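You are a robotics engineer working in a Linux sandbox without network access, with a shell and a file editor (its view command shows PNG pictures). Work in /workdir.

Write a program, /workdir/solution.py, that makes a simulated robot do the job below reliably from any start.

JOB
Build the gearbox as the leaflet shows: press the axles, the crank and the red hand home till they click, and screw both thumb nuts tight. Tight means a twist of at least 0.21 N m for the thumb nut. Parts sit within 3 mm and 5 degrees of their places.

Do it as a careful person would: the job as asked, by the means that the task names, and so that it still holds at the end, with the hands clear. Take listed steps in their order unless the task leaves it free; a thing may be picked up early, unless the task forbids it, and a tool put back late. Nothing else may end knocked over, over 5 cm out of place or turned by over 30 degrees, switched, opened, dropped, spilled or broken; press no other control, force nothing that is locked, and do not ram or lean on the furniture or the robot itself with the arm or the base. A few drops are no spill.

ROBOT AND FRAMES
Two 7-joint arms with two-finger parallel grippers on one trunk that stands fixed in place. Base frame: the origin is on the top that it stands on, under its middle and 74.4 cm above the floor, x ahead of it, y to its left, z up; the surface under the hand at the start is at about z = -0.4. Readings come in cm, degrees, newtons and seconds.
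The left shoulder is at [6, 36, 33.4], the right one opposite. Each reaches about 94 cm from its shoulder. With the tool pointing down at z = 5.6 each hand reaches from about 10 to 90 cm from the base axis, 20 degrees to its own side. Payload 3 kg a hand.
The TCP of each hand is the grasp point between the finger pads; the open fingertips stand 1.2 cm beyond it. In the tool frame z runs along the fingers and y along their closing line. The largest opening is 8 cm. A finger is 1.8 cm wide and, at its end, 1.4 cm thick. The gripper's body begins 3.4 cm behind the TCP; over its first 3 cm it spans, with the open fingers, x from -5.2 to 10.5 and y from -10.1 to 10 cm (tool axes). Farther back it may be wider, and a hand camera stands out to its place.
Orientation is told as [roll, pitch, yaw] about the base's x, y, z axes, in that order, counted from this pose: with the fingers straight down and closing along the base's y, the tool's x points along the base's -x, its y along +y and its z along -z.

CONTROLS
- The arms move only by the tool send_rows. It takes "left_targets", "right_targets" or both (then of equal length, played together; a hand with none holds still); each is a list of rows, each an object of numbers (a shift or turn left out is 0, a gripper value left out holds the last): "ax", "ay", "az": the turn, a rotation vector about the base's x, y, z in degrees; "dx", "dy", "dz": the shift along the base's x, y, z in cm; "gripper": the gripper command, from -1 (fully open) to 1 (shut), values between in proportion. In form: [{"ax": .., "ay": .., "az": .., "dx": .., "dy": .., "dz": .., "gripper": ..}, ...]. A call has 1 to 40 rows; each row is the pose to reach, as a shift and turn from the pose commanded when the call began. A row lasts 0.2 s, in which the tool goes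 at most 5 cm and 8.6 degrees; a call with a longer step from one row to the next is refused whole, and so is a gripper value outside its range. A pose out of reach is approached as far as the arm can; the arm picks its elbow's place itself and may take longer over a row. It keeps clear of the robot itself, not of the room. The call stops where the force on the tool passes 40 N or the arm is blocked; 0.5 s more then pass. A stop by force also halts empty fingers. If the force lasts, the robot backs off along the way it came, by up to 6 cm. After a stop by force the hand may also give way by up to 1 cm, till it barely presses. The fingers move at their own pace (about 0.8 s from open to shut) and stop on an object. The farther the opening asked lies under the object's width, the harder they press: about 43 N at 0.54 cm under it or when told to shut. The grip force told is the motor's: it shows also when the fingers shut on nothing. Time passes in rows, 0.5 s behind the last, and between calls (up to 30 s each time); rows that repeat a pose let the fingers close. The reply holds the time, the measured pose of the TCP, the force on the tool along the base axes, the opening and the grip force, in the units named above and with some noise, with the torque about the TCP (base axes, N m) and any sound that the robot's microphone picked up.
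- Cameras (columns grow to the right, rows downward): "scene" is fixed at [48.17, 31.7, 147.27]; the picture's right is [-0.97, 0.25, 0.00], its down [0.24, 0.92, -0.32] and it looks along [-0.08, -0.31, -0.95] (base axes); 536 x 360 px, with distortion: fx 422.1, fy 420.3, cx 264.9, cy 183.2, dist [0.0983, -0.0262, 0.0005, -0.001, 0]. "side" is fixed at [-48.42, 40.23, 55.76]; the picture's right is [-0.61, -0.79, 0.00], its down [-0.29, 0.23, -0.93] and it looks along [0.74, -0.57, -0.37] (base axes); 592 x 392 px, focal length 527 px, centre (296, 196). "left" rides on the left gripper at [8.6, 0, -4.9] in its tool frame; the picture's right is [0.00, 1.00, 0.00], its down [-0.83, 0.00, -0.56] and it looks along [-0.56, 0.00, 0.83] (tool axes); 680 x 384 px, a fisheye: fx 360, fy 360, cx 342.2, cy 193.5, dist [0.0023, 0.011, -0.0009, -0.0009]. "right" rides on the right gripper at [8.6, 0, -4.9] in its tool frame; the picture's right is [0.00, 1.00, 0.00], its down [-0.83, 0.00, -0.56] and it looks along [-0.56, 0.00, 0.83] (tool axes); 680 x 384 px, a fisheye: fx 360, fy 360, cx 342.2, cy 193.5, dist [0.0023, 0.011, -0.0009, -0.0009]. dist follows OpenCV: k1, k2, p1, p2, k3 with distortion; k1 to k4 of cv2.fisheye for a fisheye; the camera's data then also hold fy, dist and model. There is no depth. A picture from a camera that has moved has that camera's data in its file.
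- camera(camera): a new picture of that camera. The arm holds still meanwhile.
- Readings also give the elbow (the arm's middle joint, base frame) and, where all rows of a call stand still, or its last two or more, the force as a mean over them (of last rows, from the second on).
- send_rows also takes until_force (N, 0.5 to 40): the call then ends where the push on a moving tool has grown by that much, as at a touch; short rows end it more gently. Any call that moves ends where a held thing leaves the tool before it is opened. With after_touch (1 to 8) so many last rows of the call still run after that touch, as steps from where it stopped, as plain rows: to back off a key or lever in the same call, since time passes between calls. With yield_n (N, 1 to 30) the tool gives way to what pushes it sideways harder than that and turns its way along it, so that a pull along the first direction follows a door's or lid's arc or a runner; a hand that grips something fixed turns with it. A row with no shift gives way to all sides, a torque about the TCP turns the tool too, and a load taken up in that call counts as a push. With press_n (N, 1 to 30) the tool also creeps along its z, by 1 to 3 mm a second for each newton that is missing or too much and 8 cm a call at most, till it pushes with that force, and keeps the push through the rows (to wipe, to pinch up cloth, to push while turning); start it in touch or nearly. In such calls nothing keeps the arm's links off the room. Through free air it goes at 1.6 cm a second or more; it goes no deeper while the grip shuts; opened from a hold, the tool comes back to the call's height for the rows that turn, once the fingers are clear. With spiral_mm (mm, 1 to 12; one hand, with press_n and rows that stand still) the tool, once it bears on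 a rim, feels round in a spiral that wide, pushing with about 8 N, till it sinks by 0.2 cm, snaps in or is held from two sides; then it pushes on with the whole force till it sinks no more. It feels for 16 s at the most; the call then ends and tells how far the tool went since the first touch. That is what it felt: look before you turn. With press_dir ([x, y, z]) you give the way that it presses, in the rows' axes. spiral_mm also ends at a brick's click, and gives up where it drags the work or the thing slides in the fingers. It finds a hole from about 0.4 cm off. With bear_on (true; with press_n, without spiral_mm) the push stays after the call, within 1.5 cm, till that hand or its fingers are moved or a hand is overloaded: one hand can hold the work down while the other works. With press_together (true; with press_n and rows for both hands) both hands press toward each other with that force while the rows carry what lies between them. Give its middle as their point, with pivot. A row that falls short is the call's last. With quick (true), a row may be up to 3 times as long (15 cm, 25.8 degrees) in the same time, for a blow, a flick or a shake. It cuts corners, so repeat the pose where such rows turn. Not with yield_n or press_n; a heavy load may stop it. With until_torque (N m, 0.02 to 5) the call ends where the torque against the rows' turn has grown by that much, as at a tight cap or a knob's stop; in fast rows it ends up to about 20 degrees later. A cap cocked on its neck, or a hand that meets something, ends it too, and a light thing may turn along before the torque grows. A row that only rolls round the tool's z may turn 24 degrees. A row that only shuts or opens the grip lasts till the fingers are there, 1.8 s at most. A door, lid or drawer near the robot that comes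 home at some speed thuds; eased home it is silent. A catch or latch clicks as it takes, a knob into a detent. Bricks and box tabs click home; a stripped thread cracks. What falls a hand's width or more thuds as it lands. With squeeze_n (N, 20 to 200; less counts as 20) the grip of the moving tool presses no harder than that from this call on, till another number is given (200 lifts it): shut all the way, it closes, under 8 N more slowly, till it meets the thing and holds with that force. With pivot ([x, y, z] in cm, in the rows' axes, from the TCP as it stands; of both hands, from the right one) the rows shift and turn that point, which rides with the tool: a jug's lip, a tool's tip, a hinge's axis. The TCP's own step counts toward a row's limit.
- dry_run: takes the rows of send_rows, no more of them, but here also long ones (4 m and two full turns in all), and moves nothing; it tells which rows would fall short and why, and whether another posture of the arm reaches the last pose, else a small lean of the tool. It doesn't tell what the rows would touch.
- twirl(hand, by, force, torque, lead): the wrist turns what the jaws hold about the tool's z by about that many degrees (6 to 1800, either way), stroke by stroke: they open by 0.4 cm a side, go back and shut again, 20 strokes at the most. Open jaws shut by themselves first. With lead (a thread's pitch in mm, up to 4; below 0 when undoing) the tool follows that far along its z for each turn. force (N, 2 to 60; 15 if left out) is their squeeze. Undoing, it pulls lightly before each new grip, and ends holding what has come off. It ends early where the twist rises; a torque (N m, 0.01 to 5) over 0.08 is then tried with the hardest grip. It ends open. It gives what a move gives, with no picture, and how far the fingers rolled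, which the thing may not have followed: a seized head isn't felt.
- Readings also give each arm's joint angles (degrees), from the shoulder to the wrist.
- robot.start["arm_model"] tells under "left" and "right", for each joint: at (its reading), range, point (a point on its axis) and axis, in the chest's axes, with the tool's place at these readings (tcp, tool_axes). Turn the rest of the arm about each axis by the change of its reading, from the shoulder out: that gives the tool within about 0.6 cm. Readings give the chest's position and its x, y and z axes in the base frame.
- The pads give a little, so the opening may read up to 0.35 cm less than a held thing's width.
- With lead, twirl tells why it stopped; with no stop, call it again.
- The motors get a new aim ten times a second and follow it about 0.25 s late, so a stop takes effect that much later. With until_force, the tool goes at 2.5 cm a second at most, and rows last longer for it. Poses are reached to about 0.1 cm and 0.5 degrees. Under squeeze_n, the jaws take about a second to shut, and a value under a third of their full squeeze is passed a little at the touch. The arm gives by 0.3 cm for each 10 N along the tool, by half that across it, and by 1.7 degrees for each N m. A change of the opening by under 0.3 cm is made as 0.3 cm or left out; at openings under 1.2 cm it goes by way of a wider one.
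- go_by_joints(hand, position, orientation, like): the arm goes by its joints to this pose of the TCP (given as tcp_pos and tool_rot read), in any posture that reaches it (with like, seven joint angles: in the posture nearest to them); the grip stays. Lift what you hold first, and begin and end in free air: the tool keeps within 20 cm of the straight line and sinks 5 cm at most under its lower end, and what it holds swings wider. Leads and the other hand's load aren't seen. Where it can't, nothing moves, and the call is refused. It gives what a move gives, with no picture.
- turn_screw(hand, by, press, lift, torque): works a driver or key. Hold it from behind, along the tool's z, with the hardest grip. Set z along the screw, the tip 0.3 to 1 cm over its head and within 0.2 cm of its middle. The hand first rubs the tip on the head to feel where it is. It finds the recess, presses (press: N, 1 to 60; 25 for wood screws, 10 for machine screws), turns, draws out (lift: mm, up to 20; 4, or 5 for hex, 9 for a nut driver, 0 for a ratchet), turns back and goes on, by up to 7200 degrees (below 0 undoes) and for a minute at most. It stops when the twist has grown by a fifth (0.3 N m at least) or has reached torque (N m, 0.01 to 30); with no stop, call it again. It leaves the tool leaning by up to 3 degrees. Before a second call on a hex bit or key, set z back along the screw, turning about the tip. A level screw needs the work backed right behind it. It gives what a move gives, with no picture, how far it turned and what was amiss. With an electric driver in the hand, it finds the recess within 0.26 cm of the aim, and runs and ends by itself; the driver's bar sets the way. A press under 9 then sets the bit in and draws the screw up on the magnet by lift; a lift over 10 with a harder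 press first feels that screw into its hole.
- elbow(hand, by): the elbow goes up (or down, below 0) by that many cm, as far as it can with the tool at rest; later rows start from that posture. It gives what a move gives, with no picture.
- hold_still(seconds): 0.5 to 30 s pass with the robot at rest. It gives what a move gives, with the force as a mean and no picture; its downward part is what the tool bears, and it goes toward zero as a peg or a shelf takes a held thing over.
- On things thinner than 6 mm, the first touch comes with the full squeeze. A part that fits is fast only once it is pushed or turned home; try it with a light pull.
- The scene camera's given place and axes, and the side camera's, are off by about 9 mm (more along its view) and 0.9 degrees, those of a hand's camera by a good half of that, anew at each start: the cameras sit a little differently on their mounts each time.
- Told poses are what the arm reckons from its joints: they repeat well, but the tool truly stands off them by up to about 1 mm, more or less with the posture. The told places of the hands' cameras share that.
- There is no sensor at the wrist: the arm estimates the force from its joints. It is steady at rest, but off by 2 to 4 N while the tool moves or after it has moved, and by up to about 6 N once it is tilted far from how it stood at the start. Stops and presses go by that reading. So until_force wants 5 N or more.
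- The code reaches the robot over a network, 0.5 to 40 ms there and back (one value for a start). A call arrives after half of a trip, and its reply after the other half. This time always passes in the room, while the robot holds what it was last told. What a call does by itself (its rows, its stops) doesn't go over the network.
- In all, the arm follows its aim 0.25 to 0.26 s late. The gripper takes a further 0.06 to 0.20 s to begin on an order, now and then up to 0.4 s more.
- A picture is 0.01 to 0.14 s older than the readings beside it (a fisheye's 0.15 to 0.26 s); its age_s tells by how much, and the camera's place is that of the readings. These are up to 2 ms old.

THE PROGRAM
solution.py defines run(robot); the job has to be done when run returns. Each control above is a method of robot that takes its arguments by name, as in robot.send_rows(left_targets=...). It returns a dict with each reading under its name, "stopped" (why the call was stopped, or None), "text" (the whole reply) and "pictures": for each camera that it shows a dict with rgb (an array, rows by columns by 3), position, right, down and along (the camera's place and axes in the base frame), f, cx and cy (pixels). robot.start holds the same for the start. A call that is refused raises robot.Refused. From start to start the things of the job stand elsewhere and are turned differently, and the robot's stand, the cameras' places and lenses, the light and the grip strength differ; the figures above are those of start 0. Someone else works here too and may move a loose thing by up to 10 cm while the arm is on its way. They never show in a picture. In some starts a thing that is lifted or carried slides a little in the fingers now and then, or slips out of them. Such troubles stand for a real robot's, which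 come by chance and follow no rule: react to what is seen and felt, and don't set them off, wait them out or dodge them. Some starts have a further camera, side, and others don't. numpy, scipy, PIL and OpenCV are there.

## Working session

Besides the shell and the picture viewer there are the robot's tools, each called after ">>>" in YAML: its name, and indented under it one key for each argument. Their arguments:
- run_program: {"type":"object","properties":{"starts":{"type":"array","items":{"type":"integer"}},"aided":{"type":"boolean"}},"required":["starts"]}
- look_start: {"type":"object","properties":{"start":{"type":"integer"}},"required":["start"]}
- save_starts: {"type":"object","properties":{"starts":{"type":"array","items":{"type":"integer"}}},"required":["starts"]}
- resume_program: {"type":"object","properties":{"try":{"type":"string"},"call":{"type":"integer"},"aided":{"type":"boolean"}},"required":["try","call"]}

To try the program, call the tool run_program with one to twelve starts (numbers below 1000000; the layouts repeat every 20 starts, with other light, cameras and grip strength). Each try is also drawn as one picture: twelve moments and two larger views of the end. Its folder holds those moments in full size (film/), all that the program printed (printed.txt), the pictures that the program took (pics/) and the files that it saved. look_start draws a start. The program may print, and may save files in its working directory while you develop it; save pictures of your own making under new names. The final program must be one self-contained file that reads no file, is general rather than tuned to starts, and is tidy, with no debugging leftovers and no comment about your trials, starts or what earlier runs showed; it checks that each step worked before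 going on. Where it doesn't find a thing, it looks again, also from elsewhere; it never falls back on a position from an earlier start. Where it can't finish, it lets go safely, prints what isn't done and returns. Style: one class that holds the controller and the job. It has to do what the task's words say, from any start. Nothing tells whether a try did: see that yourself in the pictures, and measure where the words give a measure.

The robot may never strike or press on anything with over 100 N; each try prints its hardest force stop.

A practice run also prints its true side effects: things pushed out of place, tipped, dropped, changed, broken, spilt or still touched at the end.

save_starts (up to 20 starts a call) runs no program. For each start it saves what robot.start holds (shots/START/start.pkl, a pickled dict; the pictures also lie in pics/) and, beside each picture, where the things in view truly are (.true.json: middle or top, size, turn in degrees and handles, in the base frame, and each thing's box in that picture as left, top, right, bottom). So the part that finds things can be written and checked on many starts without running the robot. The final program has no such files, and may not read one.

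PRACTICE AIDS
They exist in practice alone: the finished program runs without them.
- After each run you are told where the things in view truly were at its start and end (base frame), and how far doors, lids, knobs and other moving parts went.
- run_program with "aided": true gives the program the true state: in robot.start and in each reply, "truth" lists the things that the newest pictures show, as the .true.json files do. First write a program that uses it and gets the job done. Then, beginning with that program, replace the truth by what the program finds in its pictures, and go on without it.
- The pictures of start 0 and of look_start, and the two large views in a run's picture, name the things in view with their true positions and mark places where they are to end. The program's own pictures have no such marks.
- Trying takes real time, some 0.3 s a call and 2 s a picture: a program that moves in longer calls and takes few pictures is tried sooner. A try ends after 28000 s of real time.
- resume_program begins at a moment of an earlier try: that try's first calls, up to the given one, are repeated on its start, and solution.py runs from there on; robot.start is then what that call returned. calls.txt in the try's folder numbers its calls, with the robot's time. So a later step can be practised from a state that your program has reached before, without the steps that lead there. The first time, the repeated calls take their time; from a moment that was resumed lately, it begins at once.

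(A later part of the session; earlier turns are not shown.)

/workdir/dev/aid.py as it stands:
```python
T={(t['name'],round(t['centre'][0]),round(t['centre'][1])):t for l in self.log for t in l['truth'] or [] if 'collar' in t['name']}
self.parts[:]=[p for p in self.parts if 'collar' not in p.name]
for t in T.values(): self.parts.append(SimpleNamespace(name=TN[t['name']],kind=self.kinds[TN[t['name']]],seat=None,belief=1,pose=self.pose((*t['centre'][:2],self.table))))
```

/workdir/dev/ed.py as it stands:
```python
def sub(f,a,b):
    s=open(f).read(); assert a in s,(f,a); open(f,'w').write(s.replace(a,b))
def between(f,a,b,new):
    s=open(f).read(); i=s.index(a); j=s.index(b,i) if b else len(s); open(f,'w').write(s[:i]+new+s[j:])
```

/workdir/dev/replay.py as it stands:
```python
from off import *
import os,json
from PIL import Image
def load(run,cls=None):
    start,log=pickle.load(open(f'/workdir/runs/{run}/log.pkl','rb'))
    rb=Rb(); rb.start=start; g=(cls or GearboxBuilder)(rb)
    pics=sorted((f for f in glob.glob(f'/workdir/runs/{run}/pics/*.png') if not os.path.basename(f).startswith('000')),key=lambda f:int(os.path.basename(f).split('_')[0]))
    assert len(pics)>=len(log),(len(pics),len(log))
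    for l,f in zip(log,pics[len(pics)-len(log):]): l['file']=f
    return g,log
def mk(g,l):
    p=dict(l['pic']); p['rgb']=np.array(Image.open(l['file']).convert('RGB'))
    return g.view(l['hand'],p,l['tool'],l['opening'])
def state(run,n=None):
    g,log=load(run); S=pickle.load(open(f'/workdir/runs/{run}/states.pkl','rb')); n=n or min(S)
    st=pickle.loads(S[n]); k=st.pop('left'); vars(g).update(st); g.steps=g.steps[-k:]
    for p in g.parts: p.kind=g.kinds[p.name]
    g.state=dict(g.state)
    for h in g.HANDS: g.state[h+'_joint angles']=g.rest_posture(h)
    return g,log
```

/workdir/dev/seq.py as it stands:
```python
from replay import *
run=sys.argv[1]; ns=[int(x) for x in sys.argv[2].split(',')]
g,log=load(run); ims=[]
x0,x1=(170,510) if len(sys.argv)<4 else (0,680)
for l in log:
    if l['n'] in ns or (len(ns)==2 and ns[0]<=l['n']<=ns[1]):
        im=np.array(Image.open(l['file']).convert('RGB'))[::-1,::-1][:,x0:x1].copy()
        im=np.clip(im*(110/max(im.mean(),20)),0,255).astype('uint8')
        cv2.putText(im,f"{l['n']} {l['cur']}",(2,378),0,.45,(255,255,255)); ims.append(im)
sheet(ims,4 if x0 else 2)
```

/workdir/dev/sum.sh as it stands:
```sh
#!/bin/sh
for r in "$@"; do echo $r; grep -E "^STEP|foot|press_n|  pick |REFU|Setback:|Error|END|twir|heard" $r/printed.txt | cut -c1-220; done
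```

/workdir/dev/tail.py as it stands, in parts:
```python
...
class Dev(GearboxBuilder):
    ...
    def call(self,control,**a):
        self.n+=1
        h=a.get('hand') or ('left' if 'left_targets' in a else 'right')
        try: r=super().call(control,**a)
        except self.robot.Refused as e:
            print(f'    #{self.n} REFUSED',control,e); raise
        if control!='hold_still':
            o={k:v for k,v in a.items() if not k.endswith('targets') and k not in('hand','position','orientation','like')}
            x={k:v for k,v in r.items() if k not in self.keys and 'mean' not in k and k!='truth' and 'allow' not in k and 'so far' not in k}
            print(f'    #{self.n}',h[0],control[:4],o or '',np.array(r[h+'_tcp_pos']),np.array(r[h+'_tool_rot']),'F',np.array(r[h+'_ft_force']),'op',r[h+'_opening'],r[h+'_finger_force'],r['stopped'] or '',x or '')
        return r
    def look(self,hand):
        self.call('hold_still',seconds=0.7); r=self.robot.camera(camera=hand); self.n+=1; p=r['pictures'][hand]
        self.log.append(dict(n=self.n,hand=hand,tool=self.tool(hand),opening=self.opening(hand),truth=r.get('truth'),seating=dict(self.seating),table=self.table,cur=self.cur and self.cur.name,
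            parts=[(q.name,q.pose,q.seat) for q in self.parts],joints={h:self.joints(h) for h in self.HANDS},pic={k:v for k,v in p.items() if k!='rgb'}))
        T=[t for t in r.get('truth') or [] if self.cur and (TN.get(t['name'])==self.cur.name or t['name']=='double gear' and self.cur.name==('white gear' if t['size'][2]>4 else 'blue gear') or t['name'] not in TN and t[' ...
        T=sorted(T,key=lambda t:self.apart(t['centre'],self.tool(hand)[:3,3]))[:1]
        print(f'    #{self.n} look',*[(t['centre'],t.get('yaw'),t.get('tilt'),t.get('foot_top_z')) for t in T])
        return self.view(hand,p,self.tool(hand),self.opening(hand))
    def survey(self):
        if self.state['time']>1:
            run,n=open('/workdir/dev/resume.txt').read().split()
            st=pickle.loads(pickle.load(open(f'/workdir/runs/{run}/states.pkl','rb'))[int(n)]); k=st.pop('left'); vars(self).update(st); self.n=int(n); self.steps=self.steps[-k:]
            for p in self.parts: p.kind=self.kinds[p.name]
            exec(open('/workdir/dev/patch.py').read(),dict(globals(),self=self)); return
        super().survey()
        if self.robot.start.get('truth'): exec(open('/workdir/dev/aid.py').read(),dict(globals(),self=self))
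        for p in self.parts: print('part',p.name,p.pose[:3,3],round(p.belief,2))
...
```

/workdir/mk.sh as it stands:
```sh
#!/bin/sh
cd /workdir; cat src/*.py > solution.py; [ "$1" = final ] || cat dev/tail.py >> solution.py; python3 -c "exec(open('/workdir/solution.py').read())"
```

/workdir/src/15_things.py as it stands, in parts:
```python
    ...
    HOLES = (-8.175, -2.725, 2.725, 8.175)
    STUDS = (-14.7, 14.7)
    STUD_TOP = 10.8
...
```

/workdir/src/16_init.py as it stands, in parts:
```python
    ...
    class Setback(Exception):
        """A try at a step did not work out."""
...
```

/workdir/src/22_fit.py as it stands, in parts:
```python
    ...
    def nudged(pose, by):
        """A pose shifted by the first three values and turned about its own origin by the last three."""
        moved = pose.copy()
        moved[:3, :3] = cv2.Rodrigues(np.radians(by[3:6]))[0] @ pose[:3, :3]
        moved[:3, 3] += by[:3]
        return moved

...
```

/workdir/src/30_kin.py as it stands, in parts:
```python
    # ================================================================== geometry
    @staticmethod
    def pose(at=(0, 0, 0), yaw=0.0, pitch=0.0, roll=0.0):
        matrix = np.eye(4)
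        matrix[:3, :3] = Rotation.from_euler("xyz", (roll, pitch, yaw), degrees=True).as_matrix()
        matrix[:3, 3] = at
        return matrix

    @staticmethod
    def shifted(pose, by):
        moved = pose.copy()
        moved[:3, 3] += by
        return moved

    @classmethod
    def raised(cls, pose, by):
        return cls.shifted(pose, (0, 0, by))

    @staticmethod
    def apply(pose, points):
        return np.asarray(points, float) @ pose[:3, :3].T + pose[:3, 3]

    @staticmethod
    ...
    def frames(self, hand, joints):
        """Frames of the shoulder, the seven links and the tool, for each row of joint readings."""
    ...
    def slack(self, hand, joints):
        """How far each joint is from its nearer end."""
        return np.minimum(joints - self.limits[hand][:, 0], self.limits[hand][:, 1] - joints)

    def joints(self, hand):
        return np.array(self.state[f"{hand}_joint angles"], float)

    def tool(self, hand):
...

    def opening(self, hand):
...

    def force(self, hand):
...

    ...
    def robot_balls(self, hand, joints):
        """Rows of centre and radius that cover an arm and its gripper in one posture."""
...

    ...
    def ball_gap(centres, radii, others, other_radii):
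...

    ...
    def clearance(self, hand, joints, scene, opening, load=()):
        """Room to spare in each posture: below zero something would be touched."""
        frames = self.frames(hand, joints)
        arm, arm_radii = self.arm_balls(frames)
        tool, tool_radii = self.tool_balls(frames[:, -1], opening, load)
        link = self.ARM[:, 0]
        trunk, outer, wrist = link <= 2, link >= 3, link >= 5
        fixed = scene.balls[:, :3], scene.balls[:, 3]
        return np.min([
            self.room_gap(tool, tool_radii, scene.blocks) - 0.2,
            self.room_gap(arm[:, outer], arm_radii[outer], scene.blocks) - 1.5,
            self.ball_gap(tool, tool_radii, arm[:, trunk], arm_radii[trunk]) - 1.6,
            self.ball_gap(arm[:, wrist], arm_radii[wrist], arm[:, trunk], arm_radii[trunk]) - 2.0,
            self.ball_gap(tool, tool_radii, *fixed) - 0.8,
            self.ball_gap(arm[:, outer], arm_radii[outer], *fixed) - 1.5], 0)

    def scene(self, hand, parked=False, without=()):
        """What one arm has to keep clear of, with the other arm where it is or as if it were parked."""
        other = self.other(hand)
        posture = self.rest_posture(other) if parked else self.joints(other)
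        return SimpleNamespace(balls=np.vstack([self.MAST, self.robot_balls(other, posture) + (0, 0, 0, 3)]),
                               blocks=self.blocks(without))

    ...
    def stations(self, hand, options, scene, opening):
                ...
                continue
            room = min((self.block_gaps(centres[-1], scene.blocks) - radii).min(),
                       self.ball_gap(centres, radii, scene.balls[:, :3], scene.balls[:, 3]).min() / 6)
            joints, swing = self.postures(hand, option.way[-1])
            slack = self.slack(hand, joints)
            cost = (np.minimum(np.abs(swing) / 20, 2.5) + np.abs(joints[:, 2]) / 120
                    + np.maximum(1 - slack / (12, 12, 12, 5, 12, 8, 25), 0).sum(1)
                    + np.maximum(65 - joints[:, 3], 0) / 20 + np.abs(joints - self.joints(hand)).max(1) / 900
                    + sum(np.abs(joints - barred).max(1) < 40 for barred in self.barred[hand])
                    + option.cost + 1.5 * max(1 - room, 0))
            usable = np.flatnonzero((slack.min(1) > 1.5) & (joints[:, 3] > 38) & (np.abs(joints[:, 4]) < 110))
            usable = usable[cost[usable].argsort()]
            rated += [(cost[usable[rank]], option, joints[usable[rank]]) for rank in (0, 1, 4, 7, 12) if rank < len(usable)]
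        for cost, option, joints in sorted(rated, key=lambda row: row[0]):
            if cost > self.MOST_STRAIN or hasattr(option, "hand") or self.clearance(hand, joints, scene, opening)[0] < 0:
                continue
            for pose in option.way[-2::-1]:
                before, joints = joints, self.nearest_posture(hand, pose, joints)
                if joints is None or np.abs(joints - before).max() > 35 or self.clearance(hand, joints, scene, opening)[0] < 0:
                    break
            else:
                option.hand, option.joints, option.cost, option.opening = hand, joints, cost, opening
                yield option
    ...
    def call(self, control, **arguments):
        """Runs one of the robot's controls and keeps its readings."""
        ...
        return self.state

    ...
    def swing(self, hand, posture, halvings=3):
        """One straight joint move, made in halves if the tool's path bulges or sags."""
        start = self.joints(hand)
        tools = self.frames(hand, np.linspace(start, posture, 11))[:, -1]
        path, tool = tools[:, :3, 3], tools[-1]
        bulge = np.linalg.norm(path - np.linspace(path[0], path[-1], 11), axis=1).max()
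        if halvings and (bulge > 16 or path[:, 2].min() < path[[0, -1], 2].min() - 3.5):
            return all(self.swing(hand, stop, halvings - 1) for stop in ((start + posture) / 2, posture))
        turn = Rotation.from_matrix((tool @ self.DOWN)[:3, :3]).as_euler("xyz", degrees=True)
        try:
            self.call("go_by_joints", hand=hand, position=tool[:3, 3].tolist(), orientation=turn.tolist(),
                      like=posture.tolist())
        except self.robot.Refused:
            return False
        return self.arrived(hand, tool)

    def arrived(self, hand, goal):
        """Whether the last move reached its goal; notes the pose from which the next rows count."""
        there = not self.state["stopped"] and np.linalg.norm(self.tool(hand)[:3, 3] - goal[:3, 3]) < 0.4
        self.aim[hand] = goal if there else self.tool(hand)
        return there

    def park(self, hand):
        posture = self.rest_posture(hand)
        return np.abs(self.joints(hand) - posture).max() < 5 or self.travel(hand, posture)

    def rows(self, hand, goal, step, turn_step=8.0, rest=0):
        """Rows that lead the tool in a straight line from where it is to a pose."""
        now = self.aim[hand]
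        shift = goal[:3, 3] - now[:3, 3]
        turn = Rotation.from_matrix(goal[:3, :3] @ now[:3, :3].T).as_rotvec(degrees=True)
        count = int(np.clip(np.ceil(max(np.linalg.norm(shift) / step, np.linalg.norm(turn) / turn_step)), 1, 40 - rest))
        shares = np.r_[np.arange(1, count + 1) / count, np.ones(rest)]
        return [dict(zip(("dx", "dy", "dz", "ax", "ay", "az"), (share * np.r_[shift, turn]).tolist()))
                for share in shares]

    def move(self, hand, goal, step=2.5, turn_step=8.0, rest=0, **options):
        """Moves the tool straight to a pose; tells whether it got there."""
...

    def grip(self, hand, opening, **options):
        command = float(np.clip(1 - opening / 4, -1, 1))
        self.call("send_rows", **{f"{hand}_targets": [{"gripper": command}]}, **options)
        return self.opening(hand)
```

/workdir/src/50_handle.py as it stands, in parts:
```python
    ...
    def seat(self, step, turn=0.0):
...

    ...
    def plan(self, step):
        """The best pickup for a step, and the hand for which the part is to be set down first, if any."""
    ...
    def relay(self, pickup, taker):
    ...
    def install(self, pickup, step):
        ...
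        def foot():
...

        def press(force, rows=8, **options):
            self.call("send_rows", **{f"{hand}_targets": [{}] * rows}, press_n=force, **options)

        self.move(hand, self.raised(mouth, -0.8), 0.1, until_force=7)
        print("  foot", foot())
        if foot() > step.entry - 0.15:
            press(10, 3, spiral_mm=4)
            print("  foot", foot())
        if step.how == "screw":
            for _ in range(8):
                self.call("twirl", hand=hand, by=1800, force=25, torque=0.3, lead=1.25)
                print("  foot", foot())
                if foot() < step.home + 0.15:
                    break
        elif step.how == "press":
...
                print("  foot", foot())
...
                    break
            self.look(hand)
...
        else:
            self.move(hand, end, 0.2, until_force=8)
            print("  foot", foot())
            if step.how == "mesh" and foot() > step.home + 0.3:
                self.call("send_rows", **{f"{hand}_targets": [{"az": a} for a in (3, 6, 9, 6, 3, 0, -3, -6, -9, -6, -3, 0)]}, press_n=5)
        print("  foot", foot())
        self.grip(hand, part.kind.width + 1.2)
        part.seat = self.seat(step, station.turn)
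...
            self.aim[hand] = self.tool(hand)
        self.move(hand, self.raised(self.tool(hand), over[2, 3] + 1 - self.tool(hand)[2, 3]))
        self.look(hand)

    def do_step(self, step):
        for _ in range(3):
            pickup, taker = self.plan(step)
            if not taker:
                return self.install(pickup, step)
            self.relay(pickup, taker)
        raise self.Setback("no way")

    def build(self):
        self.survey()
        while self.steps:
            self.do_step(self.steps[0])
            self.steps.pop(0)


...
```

View /workdir/v/a.png

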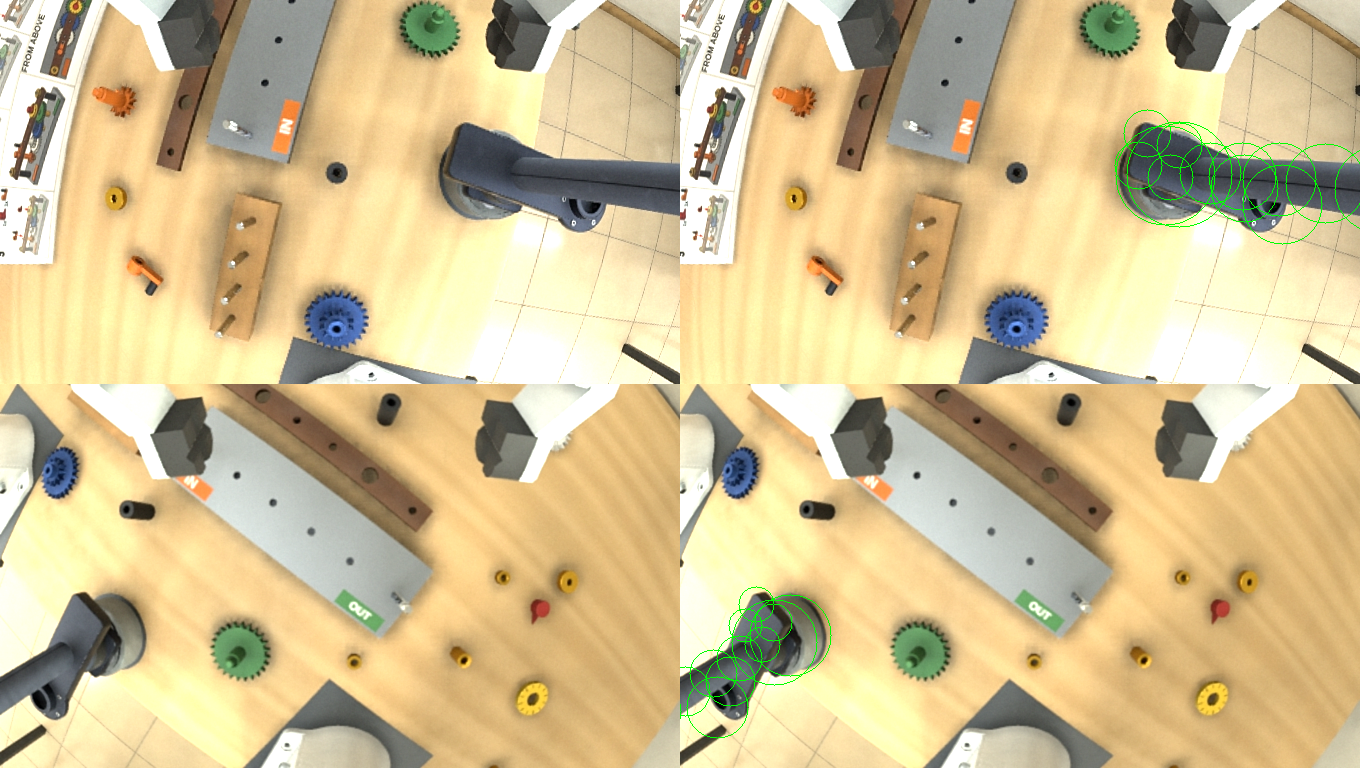

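```bash
cd /workdir; grep -h "left the tool" runs/017_start16/printed.txt | cut -c150-400; grep -h "passed its limit" runs/017_start18/printed.txt | cut -c230-500; grep "^STEP" runs/017_start0/printed.txt | cut -c1-30; python3 - <<'E'
exec(open('dev/ed.py').read())
sub('src/30_kin.py','self.ball_gap(tool, tool_radii, *fixed) - 2.5','self.ball_gap(tool, tool_radii, *fixed) - 0.8')
sub('src/30_kin.py','self.ball_gap(arm[:, outer], arm_radii[outer], *fixed) - 5','self.ball_gap(arm[:, outer], arm_radii[outer], *fixed) - 1.5')
sub('src/30_kin.py','self.robot_balls(other, posture)])','self.robot_balls(other, posture) + (0, 0, 0, 3)])')
sub('src/30_kin.py','(slack.min(1) > 1.5) & (joints[:, 3] > 38))','(slack.min(1) > 1.5) & (joints[:, 3] > 38) & (np.abs(joints[:, 4]) < 110))')
sub('src/50_handle.py','''            press(30, 12)
''','''            home = self.base.pose @ self.seat(step, station.turn) @ np.linalg.inv(held)
            for depth in (0.2, 0.45, 0.7, 0.95):
                drift = (self.tool(hand) - self.aim[hand])[:3, 3] * (1, 1, 0)
                goal = self.shifted(self.raised(home, -depth), -drift)
                self.call("send_rows", **{f"{hand}_targets": self.rows(hand, goal, 0.1)})
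                self.aim[hand] = self.tool(hand) if self.state["stopped"] else goal
                print("  foot", foot())
                if self.state.get("heard"):
                    break
            self.look(hand)
            self.move(hand, home)
''')
sub('src/50_handle.py','''        self.aim[hand] = self.tool(hand)
        self.move(hand, self.raised(self.tool(hand), over''','''        if step.how in ("screw", "mesh"):
            self.aim[hand] = self.tool(hand)
        self.move(hand, self.raised(self.tool(hand), over''')
sub('dev/tail.py',"print('        err',self.errs[-1][1:]); ","")
E
: > dev/patch.py; echo "017_start0 $(grep -m1 '^STEP' runs/017_start0/printed.txt | cut -d' ' -f2)" > dev/resume.txt; cat dev/resume.txt; ./mk.sh
```

```text
the commanded pose is now the measured one {'stopped in row 4 (right hand)': 'the held thing left the tool; the commanded pose is now the measured one'}
e commanded pose is now the measured one {'heard': 'snap', 'stopped in row 5 (right hand)': 'the force on the tool passed its limit at 41 N (the readings are from after the stop); the commanded pose is now the measured one'}
STEP 86 axle -8.175 t 103.5 re
STEP 109 axle -2.725 t 133.3 r
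STEP 132 axle 2.725 t 159.0 re
STEP 155 axle 8.175 t 185.5 re
STEP 178 short collar -8.175 t
017_start0 86
```

>>> resume_program:
  try: "017_start0"
  call: 86
  aided: true

```text
start 0: the program ran to its end; ended at 222 s after 110 calls; force stops 0; side effects: none; picture: runs/021_start0/film.png
truly, at the start (base frame, cm): gearbox base middle [25.8, -18.6, 5.0], turned -89.0 degrees; short brass collar middle [8.0, -50.9, 0.1], turned 122.0 degrees; short brass collar middle [24.2, -38.6, 0.1], turned -50.0 degrees; medium brass collar middle [46.3, -52.8, 0.7], turned 154.0 degrees; tall brass collar middle [22.3, -49.0, 1.2], turned 32.0 degrees; input pinion middle [13.9, -24.0, 3.1], turned -5.0 degrees; double gear middle [38.4, -61.4, 1.8], turned -18.0 degrees; double gear middle [52.9, 24.9, 1.2], turned -179.0 degrees; output gear middle [14.6, -65.0, 2.3], turned 40.0 degrees; pillar sleeve middle [42.7, 25.3, 2.3], turned -112.0 degrees; pillar sleeve middle [34.8, -16.2, 2.3], turned 81.0 degrees; wooden bridge middle [42.3, -17.0, 0.1], turned -85.0 degrees; scale ring middle [59.6, -46.7, 0.1], turned -3.0 degrees; steel axle middle [29.8, 15.4, 4.0], turned -147.0 degrees; steel axle middle [32.0, 12.1, 4.0], turned -147.0 degrees; steel axle middle [34.2, 8.7, 4.0], turned -147.0 degrees
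truly, at the end (base frame, cm): gearbox base middle [25.8, -18.6, 5.0], turned -89.0 degrees; short brass collar middle [8.0, -50.9, 0.1], turned 122.0 degrees; short brass collar middle [24.2, -38.6, 0.1], turned -50.0 degrees; medium brass collar middle [46.3, -52.8, 0.7], turned 154.0 degrees; tall brass collar middle [22.3, -49.0, 1.2], turned 32.0 degrees; input pinion middle [13.9, -24.0, 3.1], turned -5.0 degrees; double gear middle [38.4, -61.4, 1.8], turned -18.0 degrees; double gear middle [52.9, 24.9, 1.2], turned -179.0 degrees; output gear middle [14.6, -65.0, 2.3], turned 40.0 degrees; pillar sleeve middle [42.7, 25.3, 2.3], turned -112.0 degrees; pillar sleeve middle [34.8, -16.2, 2.3], turned 81.0 degrees; wooden bridge middle [42.3, -17.0, 0.1], turned -85.0 degrees; scale ring middle [59.6, -46.7, 0.1], turned -3.0 degrees; steel axle middle [26.0, -26.8, 4.2], turned -57.0 degrees; steel axle middle [25.6, -10.4, 4.2], turned -146.0 degrees; steel axle middle [25.7, -15.9, 4.2], turned -146.0 degrees
```

```bash
cd /workdir && r=$(ls -d runs/* | tail -1); echo $r; sed -n '/^STEP/,$p' $r/printed.txt | sed -n '14,34p' | cut -c1-170; grep -B1 "^STEP" $r/printed.txt | grep -v "^--" | cut -c1-100; dev/sum.sh $r | tail -3
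```

```text
runs/021_start0
    #100 look ([25.6, -10.4, 8.4], -147.0, 0, [4.7, 12.2])
    #101 l send  [ 25.64 -10.42   8.32] [  0.    0.1 136.6] F [-0.3  0.5  0.2] op 0.78 42.3  
    #103 look ([25.6, -10.5, 5.9], -146.0, 0, [2.2, 9.7])
    #104 l send {'until_force': 7} [ 25.58 -10.44   7.21] [ -0.1   0.  136.6] F [-1.5  1.9  3.2] op 0.78 42.9  
  foot 1.318874379026039
    #105 l send  [ 25.59 -10.47   6.74] [ -0.1  -0.1 136.6] F [-1.4  2.5  7.7] op 0.78 43.0  
  foot 0.8489002938422816
    #106 l send  [ 25.61 -10.44   6.6 ] [  0.1   0.1 136.6] F [-1.7  0.8  8.8] op 0.78 43.2  {'heard': 'snap'}
  foot 0.708867275526428
    #108 look ([25.6, -10.5, 4.2], -146.0, 0, [0.4, 7.9])
    #109 l send  [ 25.61 -10.44   6.6 ] [  0.    0.1 136.6] F [-0.1 -0.8 -2.1] op 0.78 42.6  
  foot 0.7088578698681127
    #110 l send  [ 25.61 -10.44   6.7 ] [  0.    0.2 136.6] F [-1.1  0.4 -0.5] op 1.99 0.0  
    #111 l send  [ 25.6  -10.45  11.89] [  0.    0.2 136.6] F [-0.9  1.1 -1.2] op 1.99 0.1  
    #113 look ([25.6, -10.5, 4.2], -146.0, 0, [0.4, 7.9])
STEP 113 axle -2.725 t 132.2 real 43 base [ 25.8  -18.61  -0.28] -88.57
  pick axle left [33.95  9.1   0.22] cost 0.04 [  44.   -3.    0.  159.   -0.   25. -178.]
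    #114 l send  [ 25.6  -10.45  11.87] [  0.    0.1 136.6] F [-1.   1.  -1.2] op 2.57 0.1  
    #115 l go_b  [33.94  9.17 13.37] [  0.   -0.2 138.2] F [-0.1 -0.7 -1.2] op 2.57 0.1  
    #117 look ([34.2, 8.7, 4.0], -147.0, 0, [0.2, 7.7])
    #118 l send  [34.18  8.69  9.35] [ -0.1  -0.2 138.1] F [-0.4  0.1  0. ] op 2.57 0.0  
STEP 86 axle -8.175 t 103.6 real 0 base [ 25.8  -18.61  -0.33] -88.52
    #113 look ([25.6, -10.5, 4.2], -146.0, 0, [0.4, 7.9])
STEP 113 axle -2.725 t 132.2 real 43 base [ 25.8  -18.61  -0.28] -88.57
    #140 look ([25.7, -15.9, 4.2], -146.0, 0, [0.5, 8.0])
STEP 140 axle 2.725 t 161.8 real 85 base [ 25.8  -18.61  -0.27] -88.55
    #167 look ([25.7, -15.9, 4.2], -146.0, 0, [0.5, 8.0])
STEP 167 axle 8.175 t 190.1 real 128 base [ 25.8  -18.63  -0.32] -88.54
    #194 look ([26.0, -26.8, 4.2], -57.0, 0, [0.4, 7.9])
STEP 194 short collar -8.175 t 220.9 real 176 base [ 25.81 -18.6   -0.3 ] -88.59
    #196 REFUSED go_by_joints it found no way there; nothing moved
<run_path>.GearboxBuilder.Setback: the arm did not get there
END real 178
```

```bash
cd /workdir && grep -B3 REFUSED runs/021_start0/printed.txt | cut -c1-150; python3 - <<'E'
exec(open('dev/ed.py').read())
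between('src/50_handle.py','    def do_step(','    def build(','''    def do_step(self, step):
        for _ in range(6):
            pickup, taker = self.plan(step)
            try:
                if not taker:
                    return self.install(pickup, step)
                self.relay(pickup, taker)
            except self.Setback as setback:
                print("Setback:", setback)
                if self.state[f"{pickup.hand}_finger_force"] > 5 and self.opening(pickup.hand) > 0.3:
                    raise
        raise self.Setback("no way")

''')
sub('src/30_kin.py','+ sum(np.abs(joints - barred)','+ sum(2 * (np.abs(joints - barred)')
sub('src/30_kin.py','.max(1) < 40 for barred','.max(1) < 40) for barred')
E
echo "021_start0 194" > dev/resume.txt; ./mk.sh
```

```text
STEP 194 short collar -8.175 t 220.9 real 176 base [ 25.81 -18.6   -0.3 ] -88.59
  pick short collar left [ 24.2  -38.6   -0.33] cost 1.57 [ 76.  59.   0.  64.  -0.  57. -74.]
    #195 l send  [ 25.98 -26.79  11.89] [   0.2    0.  -133.7] F [ 0.4  0.6 -1.2] op 2.5 0.0  
    #196 REFUSED go_by_joints it found no way there; nothing moved
```

>>> resume_program:
  try: "021_start0"
  call: 194
  aided: true

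```text
start 0: the program ran to its end; ended at 764 s after 410 calls; force stops 0; side effects: gb pillar1 is still touched; picture: runs/022_start0/film.png
truly, at the start (base frame, cm): gearbox base middle [25.8, -18.6, 5.0], turned -89.0 degrees; short brass collar middle [8.0, -50.9, 0.1], turned 122.0 degrees; short brass collar middle [24.2, -38.6, 0.1], turned -50.0 degrees; medium brass collar middle [46.3, -52.8, 0.7], turned 154.0 degrees; tall brass collar middle [22.3, -49.0, 1.2], turned 32.0 degrees; input pinion middle [13.9, -24.0, 3.1], turned -5.0 degrees; double gear middle [38.4, -61.4, 1.8], turned -18.0 degrees; double gear middle [52.9, 24.9, 1.2], turned -179.0 degrees; output gear middle [14.6, -65.0, 2.3], turned 40.0 degrees; pillar sleeve middle [42.7, 25.3, 2.3], turned -112.0 degrees; pillar sleeve middle [34.8, -16.2, 2.3], turned 81.0 degrees; wooden bridge middle [42.3, -17.0, 0.1], turned -85.0 degrees; scale ring middle [59.6, -46.7, 0.1], turned -3.0 degrees; steel axle middle [29.8, 15.4, 4.0], turned -147.0 degrees; steel axle middle [32.0, 12.1, 4.0], turned -147.0 degrees; steel axle middle [34.2, 8.7, 4.0], turned -147.0 degrees
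truly, at the end (base frame, cm): gearbox base middle [25.8, -18.6, 5.0], turned -89.0 degrees; short brass collar middle [25.5, -10.4, 2.1], turned 139.0 degrees; short brass collar middle [25.7, -15.9, 2.1], turned 86.0 degrees; medium brass collar middle [25.8, -21.4, 2.7], turned 126.0 degrees; tall brass collar middle [25.9, -26.8, 3.2], turned -177.0 degrees; input pinion middle [25.6, -10.4, 6.1], turned -60.0 degrees; double gear middle [25.7, -15.9, 4.8], turned -30.0 degrees; double gear middle [25.8, -21.4, 5.3], turned 80.0 degrees; output gear middle [25.9, -26.8, 7.5], turned 50.0 degrees; pillar sleeve middle [25.4, -4.1, 4.3], turned -130.0 degrees; pillar sleeve middle [37.5, -21.5, 16.3], turned 81.0 degrees; wooden bridge middle [42.3, -17.0, 0.1], turned -85.0 degrees; scale ring middle [59.6, -46.7, 0.1], turned -3.0 degrees; steel axle middle [25.9, -26.8, 4.2], turned -57.0 degrees; steel axle middle [25.6, -10.4, 4.2], turned -146.0 degrees; steel axle middle [25.7, -15.9, 4.2], turned -146.0 degrees
```

```bash
cd /workdir && r=$(ls -d runs/* | tail -1); dev/sum.sh $r | cut -c1-170; head -3 $r/calls.txt;  tail -1 $r/calls.txt
```

```text
runs/022_start0
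STEP 194 short collar -8.175 t 220.9 real 0 base [ 25.81 -18.6   -0.3 ] -88.59
  pick short collar left [ 24.2  -38.6   -0.33] cost 1.57 [ 76.  59.   0.  64.  -0.  57. -74.]
    #196 REFUSED go_by_joints it found no way there; nothing moved
Setback: the arm did not get there
  pick short collar left [ 24.2  -38.6   -0.33] cost 2.71 [ 55.  66.  37.  63. -38.  63. -59.]
    #199 REFUSED go_by_joints it found no way there; nothing moved
Setback: the arm did not get there
  pick short collar right [  8.   -50.9   -0.33] cost 1.28 [-33.   0. -40. 169. -10.  51.  -3.]
  pick short collar right [ 25.01 -67.    -0.33] cost 0.1 [-58.   5.   0. 162.  -0.  13. -73.]
  foot 7.2791897239799255
  foot 3.919109410929445
  foot 3.919109410929445
STEP 246 short collar -2.725 t 287.2 real 87 base [ 25.77 -18.64  -0.39] -88.6
  pick short collar right [ 24.2  -38.6   -0.33] cost 1.36 [-117.   13.   83.  168.    8.   46.   22.]
  pick short collar left [46.    5.04 -0.33] cost 0.13 [ 38.  20.   0. 136.  -0.  24.   8.]
  foot 7.318452874821185
  foot 3.938452874821183
  foot 3.938452874821183
STEP 294 medium collar 2.725 t 353.9 real 167 base [ 25.77 -18.63  -0.33] -88.55
  pick medium collar right [ 46.3  -52.8   -0.33] cost 0.13 [-23.  11.  -0. 149.  -0.  19. -23.]
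  pick medium collar left [45.99  4.99 -0.33] cost 0.13 [ 38.  19.  -0. 136.  -0.  25.  68.]
  foot 7.275551690645461
  foot 3.265551690645461
  foot 3.265551690645461
STEP 342 tall collar 8.175 t 419.6 real 247 base [ 25.82 -18.59  -0.31] -88.54
  pick tall collar right [ 22.3  -49.    -0.33] cost 1.0 [-58.   5.  16. 158.   1.  57.   3.]
  pick tall collar left [46.01  5.03 -0.33] cost 0.12 [ 38.  18.   0. 136.  -0.  26. -37.]
  foot 7.319368525576306
  foot 2.3093685255763052
  foot 2.3093685255763052
STEP 392 pinion -8.175 t 489.4 real 329 base [ 25.82 -18.64  -0.33] -88.54
  pick pinion right [ 13.88 -24.05  -0.34] cost 3.58 [ -4. -37.  86. 168.  34.  67. -36.]
  pick pinion left [46.02  7.98 -0.33] cost 0.12 [ 35.  12.  -0. 140.   0.  28.  20.]
  foot 7.308497004021546
  foot 2.998497004021546
  foot 2.998497004021546
STEP 441 white gear -2.725 t 556.4 real 408 base [ 25.8  -18.6   -0.34] -88.55
  pick white gear right [ 38.29 -61.46  -0.33] cost 0.13 [-38.   5.   0. 154.  -0.  21. -95.]
  pick white gear left [46.03  8.04 -0.33] cost 0.13 [ 35.  14.  -0. 140.  -0.  26. -85.]
  foot 7.350764097623943
  foot 3.0608160298273352
  foot 3.0608160298273352
STEP 490 blue gear 2.725 t 623.8 real 494 base [ 25.81 -18.62  -0.31] -88.41
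  pick blue gear left [52.87 24.9  -0.34] cost 0.06 [ 13.  14.  -0. 141.   0.  25. -77.]
  foot 7.3376461889170645
  foot 5.047716743281156
    #511 l send {'press_n': 5} [ 25.91 -21.43   7.21] [  0.    0.  166.1] F [1.1 0.9 5.8] op 1.91 43.4  
  foot 4.057632068871672
STEP 515 green gear 8.175 t 656.5 real 557 base [ 25.82 -18.61  -0.32] -88.53
  pick green gear right [ 14.64 -64.99  -0.34] cost 0.73 [-32.   0. -38. 158.  -9.  41. -10.]
  pick green gear left [42.97 14.   -0.33] cost 0.13 [ 31.   8.   0. 151.  -0.  21. -59.]
  foot 7.304283747884113
  foot 5.204283747884111
  foot 5.204283747884111
STEP 565 sleeve -14.7 t 724.5 real 647 base [ 25.8  -18.65  -0.32] -88.55
  pick sleeve left [42.62 25.38 -0.33] cost 0.06 [  16.   -1.    0.  160.    0.   21. -109.]
  foot 10.598261686712643
  foot 10.55811991013681
  foot 10.55811991013681
STEP 588 sleeve 14.7 t 751.0 real 692 base [ 25.82 -18.59  -0.29] -88.46
  pick sleeve left [ 34.75 -16.24  -0.33] cost 0.11 [ 61.  26.  -0. 117.   0.  37. -83.]
    #601 REFUSED go_by_joints it found no way there; nothing moved
    #602 REFUSED go_by_joints it found no way there; nothing moved
    #603 REFUSED go_by_joints it found no way there; nothing moved
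    #604 REFUSED go_by_joints it found no way there; nothing moved
Setback: the arm did not get there
<run_path>.GearboxBuilder.Setback: the arm did not get there
END real 707
1 1.2 s hold_still
2 1.3 s camera
3 2.5 s hold_still
598 763.5 s go_by_joints
```

```bash
cd /workdir && python3 - <<'E'
exec(open('dev/ed.py').read())
sub('src/15_things.py','(-14.7, 14.7)','(-14.5, 14.5)')
sub('src/30_kin.py','''        except self.robot.Refused:
            return False
        return self.arrived(hand, tool)
''','''        except self.robot.Refused:
            count = int(np.abs(posture - start).sum() / 3) + 2
            tools = self.frames(hand, np.linspace(start, posture, count))[1:, -1]
            return all(self.follow(hand, tools[first:first + 40]) for first in range(0, len(tools), 40))
        return self.arrived(hand, tool)
''')
between('src/30_kin.py','    def rows(','    def grip(','''    @staticmethod
    def difference(goal, start):
        """The shift and the turn that lead from one pose to another."""
        turn = Rotation.from_matrix(goal[:3, :3] @ start[:3, :3].T).as_rotvec(degrees=True)
        return np.r_[goal[:3, 3] - start[:3, 3], turn]

    def follow(self, hand, poses, **options):
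        """Leads the tool through some poses, one for each row; tells whether it got to the last."""
        rows = [dict(zip(("dx", "dy", "dz", "ax", "ay", "az"), self.difference(pose, self.aim[hand]).tolist()))
                for pose in poses]
        self.call("send_rows", **{f"{hand}_targets": rows}, **options)
        return self.arrived(hand, poses[-1])

    def move(self, hand, goal, step=2.5, rest=0, **options):
        """Moves the tool straight to a pose, and stays there for some rows; tells whether it got there."""
        way = self.difference(goal, self.aim[hand])
        count = int(np.clip(np.ceil(max(np.linalg.norm(way[:3]) / step, np.linalg.norm(way[3:]) / 8)), 1, 40 - rest))
        shares = np.r_[np.arange(1, count + 1) / count, np.ones(rest)]
        return self.follow(hand, [self.nudged(self.aim[hand], share * way) for share in shares], **options)

''')
between('src/30_kin.py','    def arrived(','    def park(','''    def arrived(self, hand, goal):
        """Whether the last move reached its goal; notes the pose from which the next rows count."""
        miss = np.linalg.norm(self.tool(hand)[:3, 3] - goal[:3, 3])
        give = self.GIVE * np.linalg.norm(self.force(hand))
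        there = not self.state["stopped"] and miss < 0.3 + 1.5 * give
        self.aim[hand] = goal if there else self.tool(hand)
        return there

''')
sub('src/10_head.py','    MOST_STRAIN','    GIVE = 0.03\n    MOST_STRAIN')
sub('src/50_handle.py','''                self.call("send_rows", **{f"{hand}_targets": self.rows(hand, goal, 0.1)})
                self.aim[hand] = self.tool(hand) if self.state["stopped"] else goal
''','''                self.move(hand, goal, 0.1)
''')
sub('src/50_handle.py','press_n=force, **options)\n','press_n=force, **options)\n            self.aim[hand] = self.raised(self.tool(hand), -self.GIVE * self.force(hand)[2])\n            print(self.state["text"][-500:])\n')
sub('src/50_handle.py','torque=0.3, lead=1.25)\n','torque=0.3, lead=1.25)\n                print(self.state["text"])\n')
sub('dev/tail.py',"print(f'    #{self.n} REFUSED',control,e); raise","self.n-=1; print(f'    #{self.n} REFUSED',control,e); raise")
sub('dev/tail.py',"and 'so far' not in k}","and 'so far' not in k and 'stopped' not in k}")
sub('dev/tail.py',"run,n=open('/workdir/dev/resume.txt').read().split()","run,n,*m=open('/workdir/dev/resume.txt').read().split()")
sub('dev/tail.py',"self.n=int(n);","self.n=int((m or [n])[0]);")
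E
echo "022_start0 588 586" > dev/resume.txt; ./mk.sh; sed -n '585,587p' runs/022_start0/calls.txt; grep -h "changed by as much" runs/022_start0/printed.txt | cut -c1-400 | head -3
```

```text
585 751.0 s hold_still
586 751.0 s camera
587 752.1 s send_rows
    #458 r send {'until_force': 8} [46.01  8.01  3.86] [ 0.  -0.3 59.9] F [0.8 0.3 0.9] op 1.91 43.2 stopped in row 8 (right hand): the force on the tool changed by as much as was asked; the commanded pose now lies on the row's line, as far along as the tool got {'stopped in row 8 (right hand)': "the force on the tool changed by as much as was asked; the commanded pose now lies on the row's line, 
    #510 l send {'until_force': 8} [ 25.94 -21.54   8.2 ] [ -0.4   0.  166.5] F [ 0.1 -0.4  0.3] op 1.91 43.0 stopped in row 15 (left hand): the force on the tool changed by as much as was asked; the commanded pose now lies on the row's line, as far along as the tool got {'stopped in row 15 (left hand)': "the force on the tool changed by as much as was asked; the commanded pose now lies on the row
    #583 l send {'until_force': 7} [25.46 -4.03 15.39] [   0.4   -0.5 -148.4] F [-1.5 -1.7 -0.6] op 2.11 43.0 stopped in row 11 (left hand): the force on the tool changed by as much as was asked; the commanded pose now lies on the row's line, as far along as the tool got {'stopped in row 11 (left hand)': "the force on the tool changed by as much as was asked; the commanded pose now lies on the row
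```

>>> resume_program:
  try: "022_start0"
  call: 586
  aided: true

```text
start 0: the program ran to its end; ended at 800 s after 49 calls; force stops 0; side effects: none; picture: runs/023_start0/film.png
truly, at the start (base frame, cm): gearbox base middle [25.8, -18.6, 5.0], turned -89.0 degrees; short brass collar middle [8.0, -50.9, 0.1], turned 122.0 degrees; short brass collar middle [24.2, -38.6, 0.1], turned -50.0 degrees; medium brass collar middle [46.3, -52.8, 0.7], turned 154.0 degrees; tall brass collar middle [22.3, -49.0, 1.2], turned 32.0 degrees; input pinion middle [13.9, -24.0, 3.1], turned -5.0 degrees; double gear middle [38.4, -61.4, 1.8], turned -18.0 degrees; double gear middle [52.9, 24.9, 1.2], turned -179.0 degrees; output gear middle [14.6, -65.0, 2.3], turned 40.0 degrees; pillar sleeve middle [42.7, 25.3, 2.3], turned -112.0 degrees; pillar sleeve middle [34.8, -16.2, 2.3], turned 81.0 degrees; wooden bridge middle [42.3, -17.0, 0.1], turned -85.0 degrees; scale ring middle [59.6, -46.7, 0.1], turned -3.0 degrees; steel axle middle [29.8, 15.4, 4.0], turned -147.0 degrees; steel axle middle [32.0, 12.1, 4.0], turned -147.0 degrees; steel axle middle [34.2, 8.7, 4.0], turned -147.0 degrees
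truly, at the end (base frame, cm): gearbox base middle [25.8, -18.6, 5.0], turned -89.0 degrees; short brass collar middle [25.6, -10.5, 2.1], turned 137.0 degrees; short brass collar middle [25.7, -15.9, 2.1], turned 86.0 degrees; medium brass collar middle [25.8, -21.4, 2.7], turned 127.0 degrees; tall brass collar middle [25.9, -26.8, 3.2], turned -177.0 degrees; input pinion middle [25.6, -10.4, 6.1], turned -56.0 degrees; double gear middle [25.7, -15.8, 4.8], turned -32.0 degrees; double gear middle [25.8, -21.3, 5.3], turned 79.0 degrees; output gear middle [25.8, -26.8, 7.5], turned 50.0 degrees; pillar sleeve middle [25.4, -4.1, 4.3], turned -136.0 degrees; pillar sleeve middle [26.2, -33.0, 4.3], turned 92.0 degrees; wooden bridge middle [42.3, -17.0, 0.1], turned -85.0 degrees; scale ring middle [59.6, -46.7, 0.1], turned -3.0 degrees; steel axle middle [25.6, -10.4, 4.2], turned -146.0 degrees; steel axle middle [25.7, -15.9, 4.2], turned -146.0 degrees; steel axle middle [25.8, -21.3, 4.3], turned -117.0 degrees
```

```bash
cd /workdir && r=$(ls -d runs/* | tail -1); dev/sum.sh $r | cut -c1-220
```

```text
runs/023_start0
STEP 586 sleeve 14.5 t 742.8 real 0 base [ 25.82 -18.59  -0.29] -88.46
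  pick sleeve left [ 34.75 -16.24  -0.33] cost 0.11 [ 61.  26.  -0. 117.   0.  37. -83.]
    #598 REFUSED go_by_joints it found no way there; nothing moved
  foot 9.978449474074992
  foot 2.9382900512496173
  foot 2.9382900512496173
STEP 610 bridge 0.0 t 780.6 real 84 base [ 25.84 -18.57  -0.29] -88.53
  pick bridge left [ 42.3  -17.07  -0.36] cost 0.03 [ 56.  36.   0. 106.  -0.  38. -29.]
Setback: the bridge is not where it was
  pick bridge left [ 42.36 -17.06  -0.36] cost 0.01 [ 56.  36.  -0. 106.   0.  38. -29.]
Setback: the bridge is not where it was
  pick bridge left [ 42.37 -17.06  -0.36] cost 0.01 [ 56.  36.   0. 106.   0.  38. -29.]
Setback: the bridge is not where it was
  pick bridge left [ 42.37 -17.06  -0.36] cost 0.01 [ 56.  36.   0. 106.   0.  38. -29.]
Setback: the bridge is not where it was
  pick bridge left [ 42.37 -17.06  -0.36] cost 0.01 [ 56.  36.   0. 106.   0.  38. -29.]
Setback: the bridge is not where it was
  pick bridge left [ 42.37 -17.06  -0.36] cost 0.01 [ 56.  36.  -0. 106.   0.  38. -29.]
Setback: the bridge is not where it was
<run_path>.GearboxBuilder.Setback: no way
END real 105
```

```bash
cd /workdir && grep look runs/022_start0/printed.txt | awk '{printf "%s ",$1}'; echo; grep look runs/023_start0/printed.txt | awk '{printf "%s ",$1}'; python3 dev/seq.py 022_start0 285,288,424,432,481,484,506,515,565,579,582,588; cp v/a.png v/b.png; python3 dev/seq.py 023_start0 610,616 w
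```

```text
#206 #211 #219 #223 #227 #232 #237 #240 #246 #251 #256 #264 #268 #275 #280 #285 #288 #294 #300 #305 #313 #317 #323 #328 #333 #336 #342 #349 #354 #363 #367 #373 #378 #383 #386 #392 #399 #404 #412 #416 #422 #427 #432 #435 #441 #447 #452 #460 #464 #470 #475 #481 #484 #490 #494 #499 #505 #508 #515 #522 #527 #536 #540 #546 #551 #556 #559 #565 #569 #574 #579 #582 #588 #592 #597 
#590 #595 #601 #604 #610 #614 #618 #622 #626 #630 #634 
```

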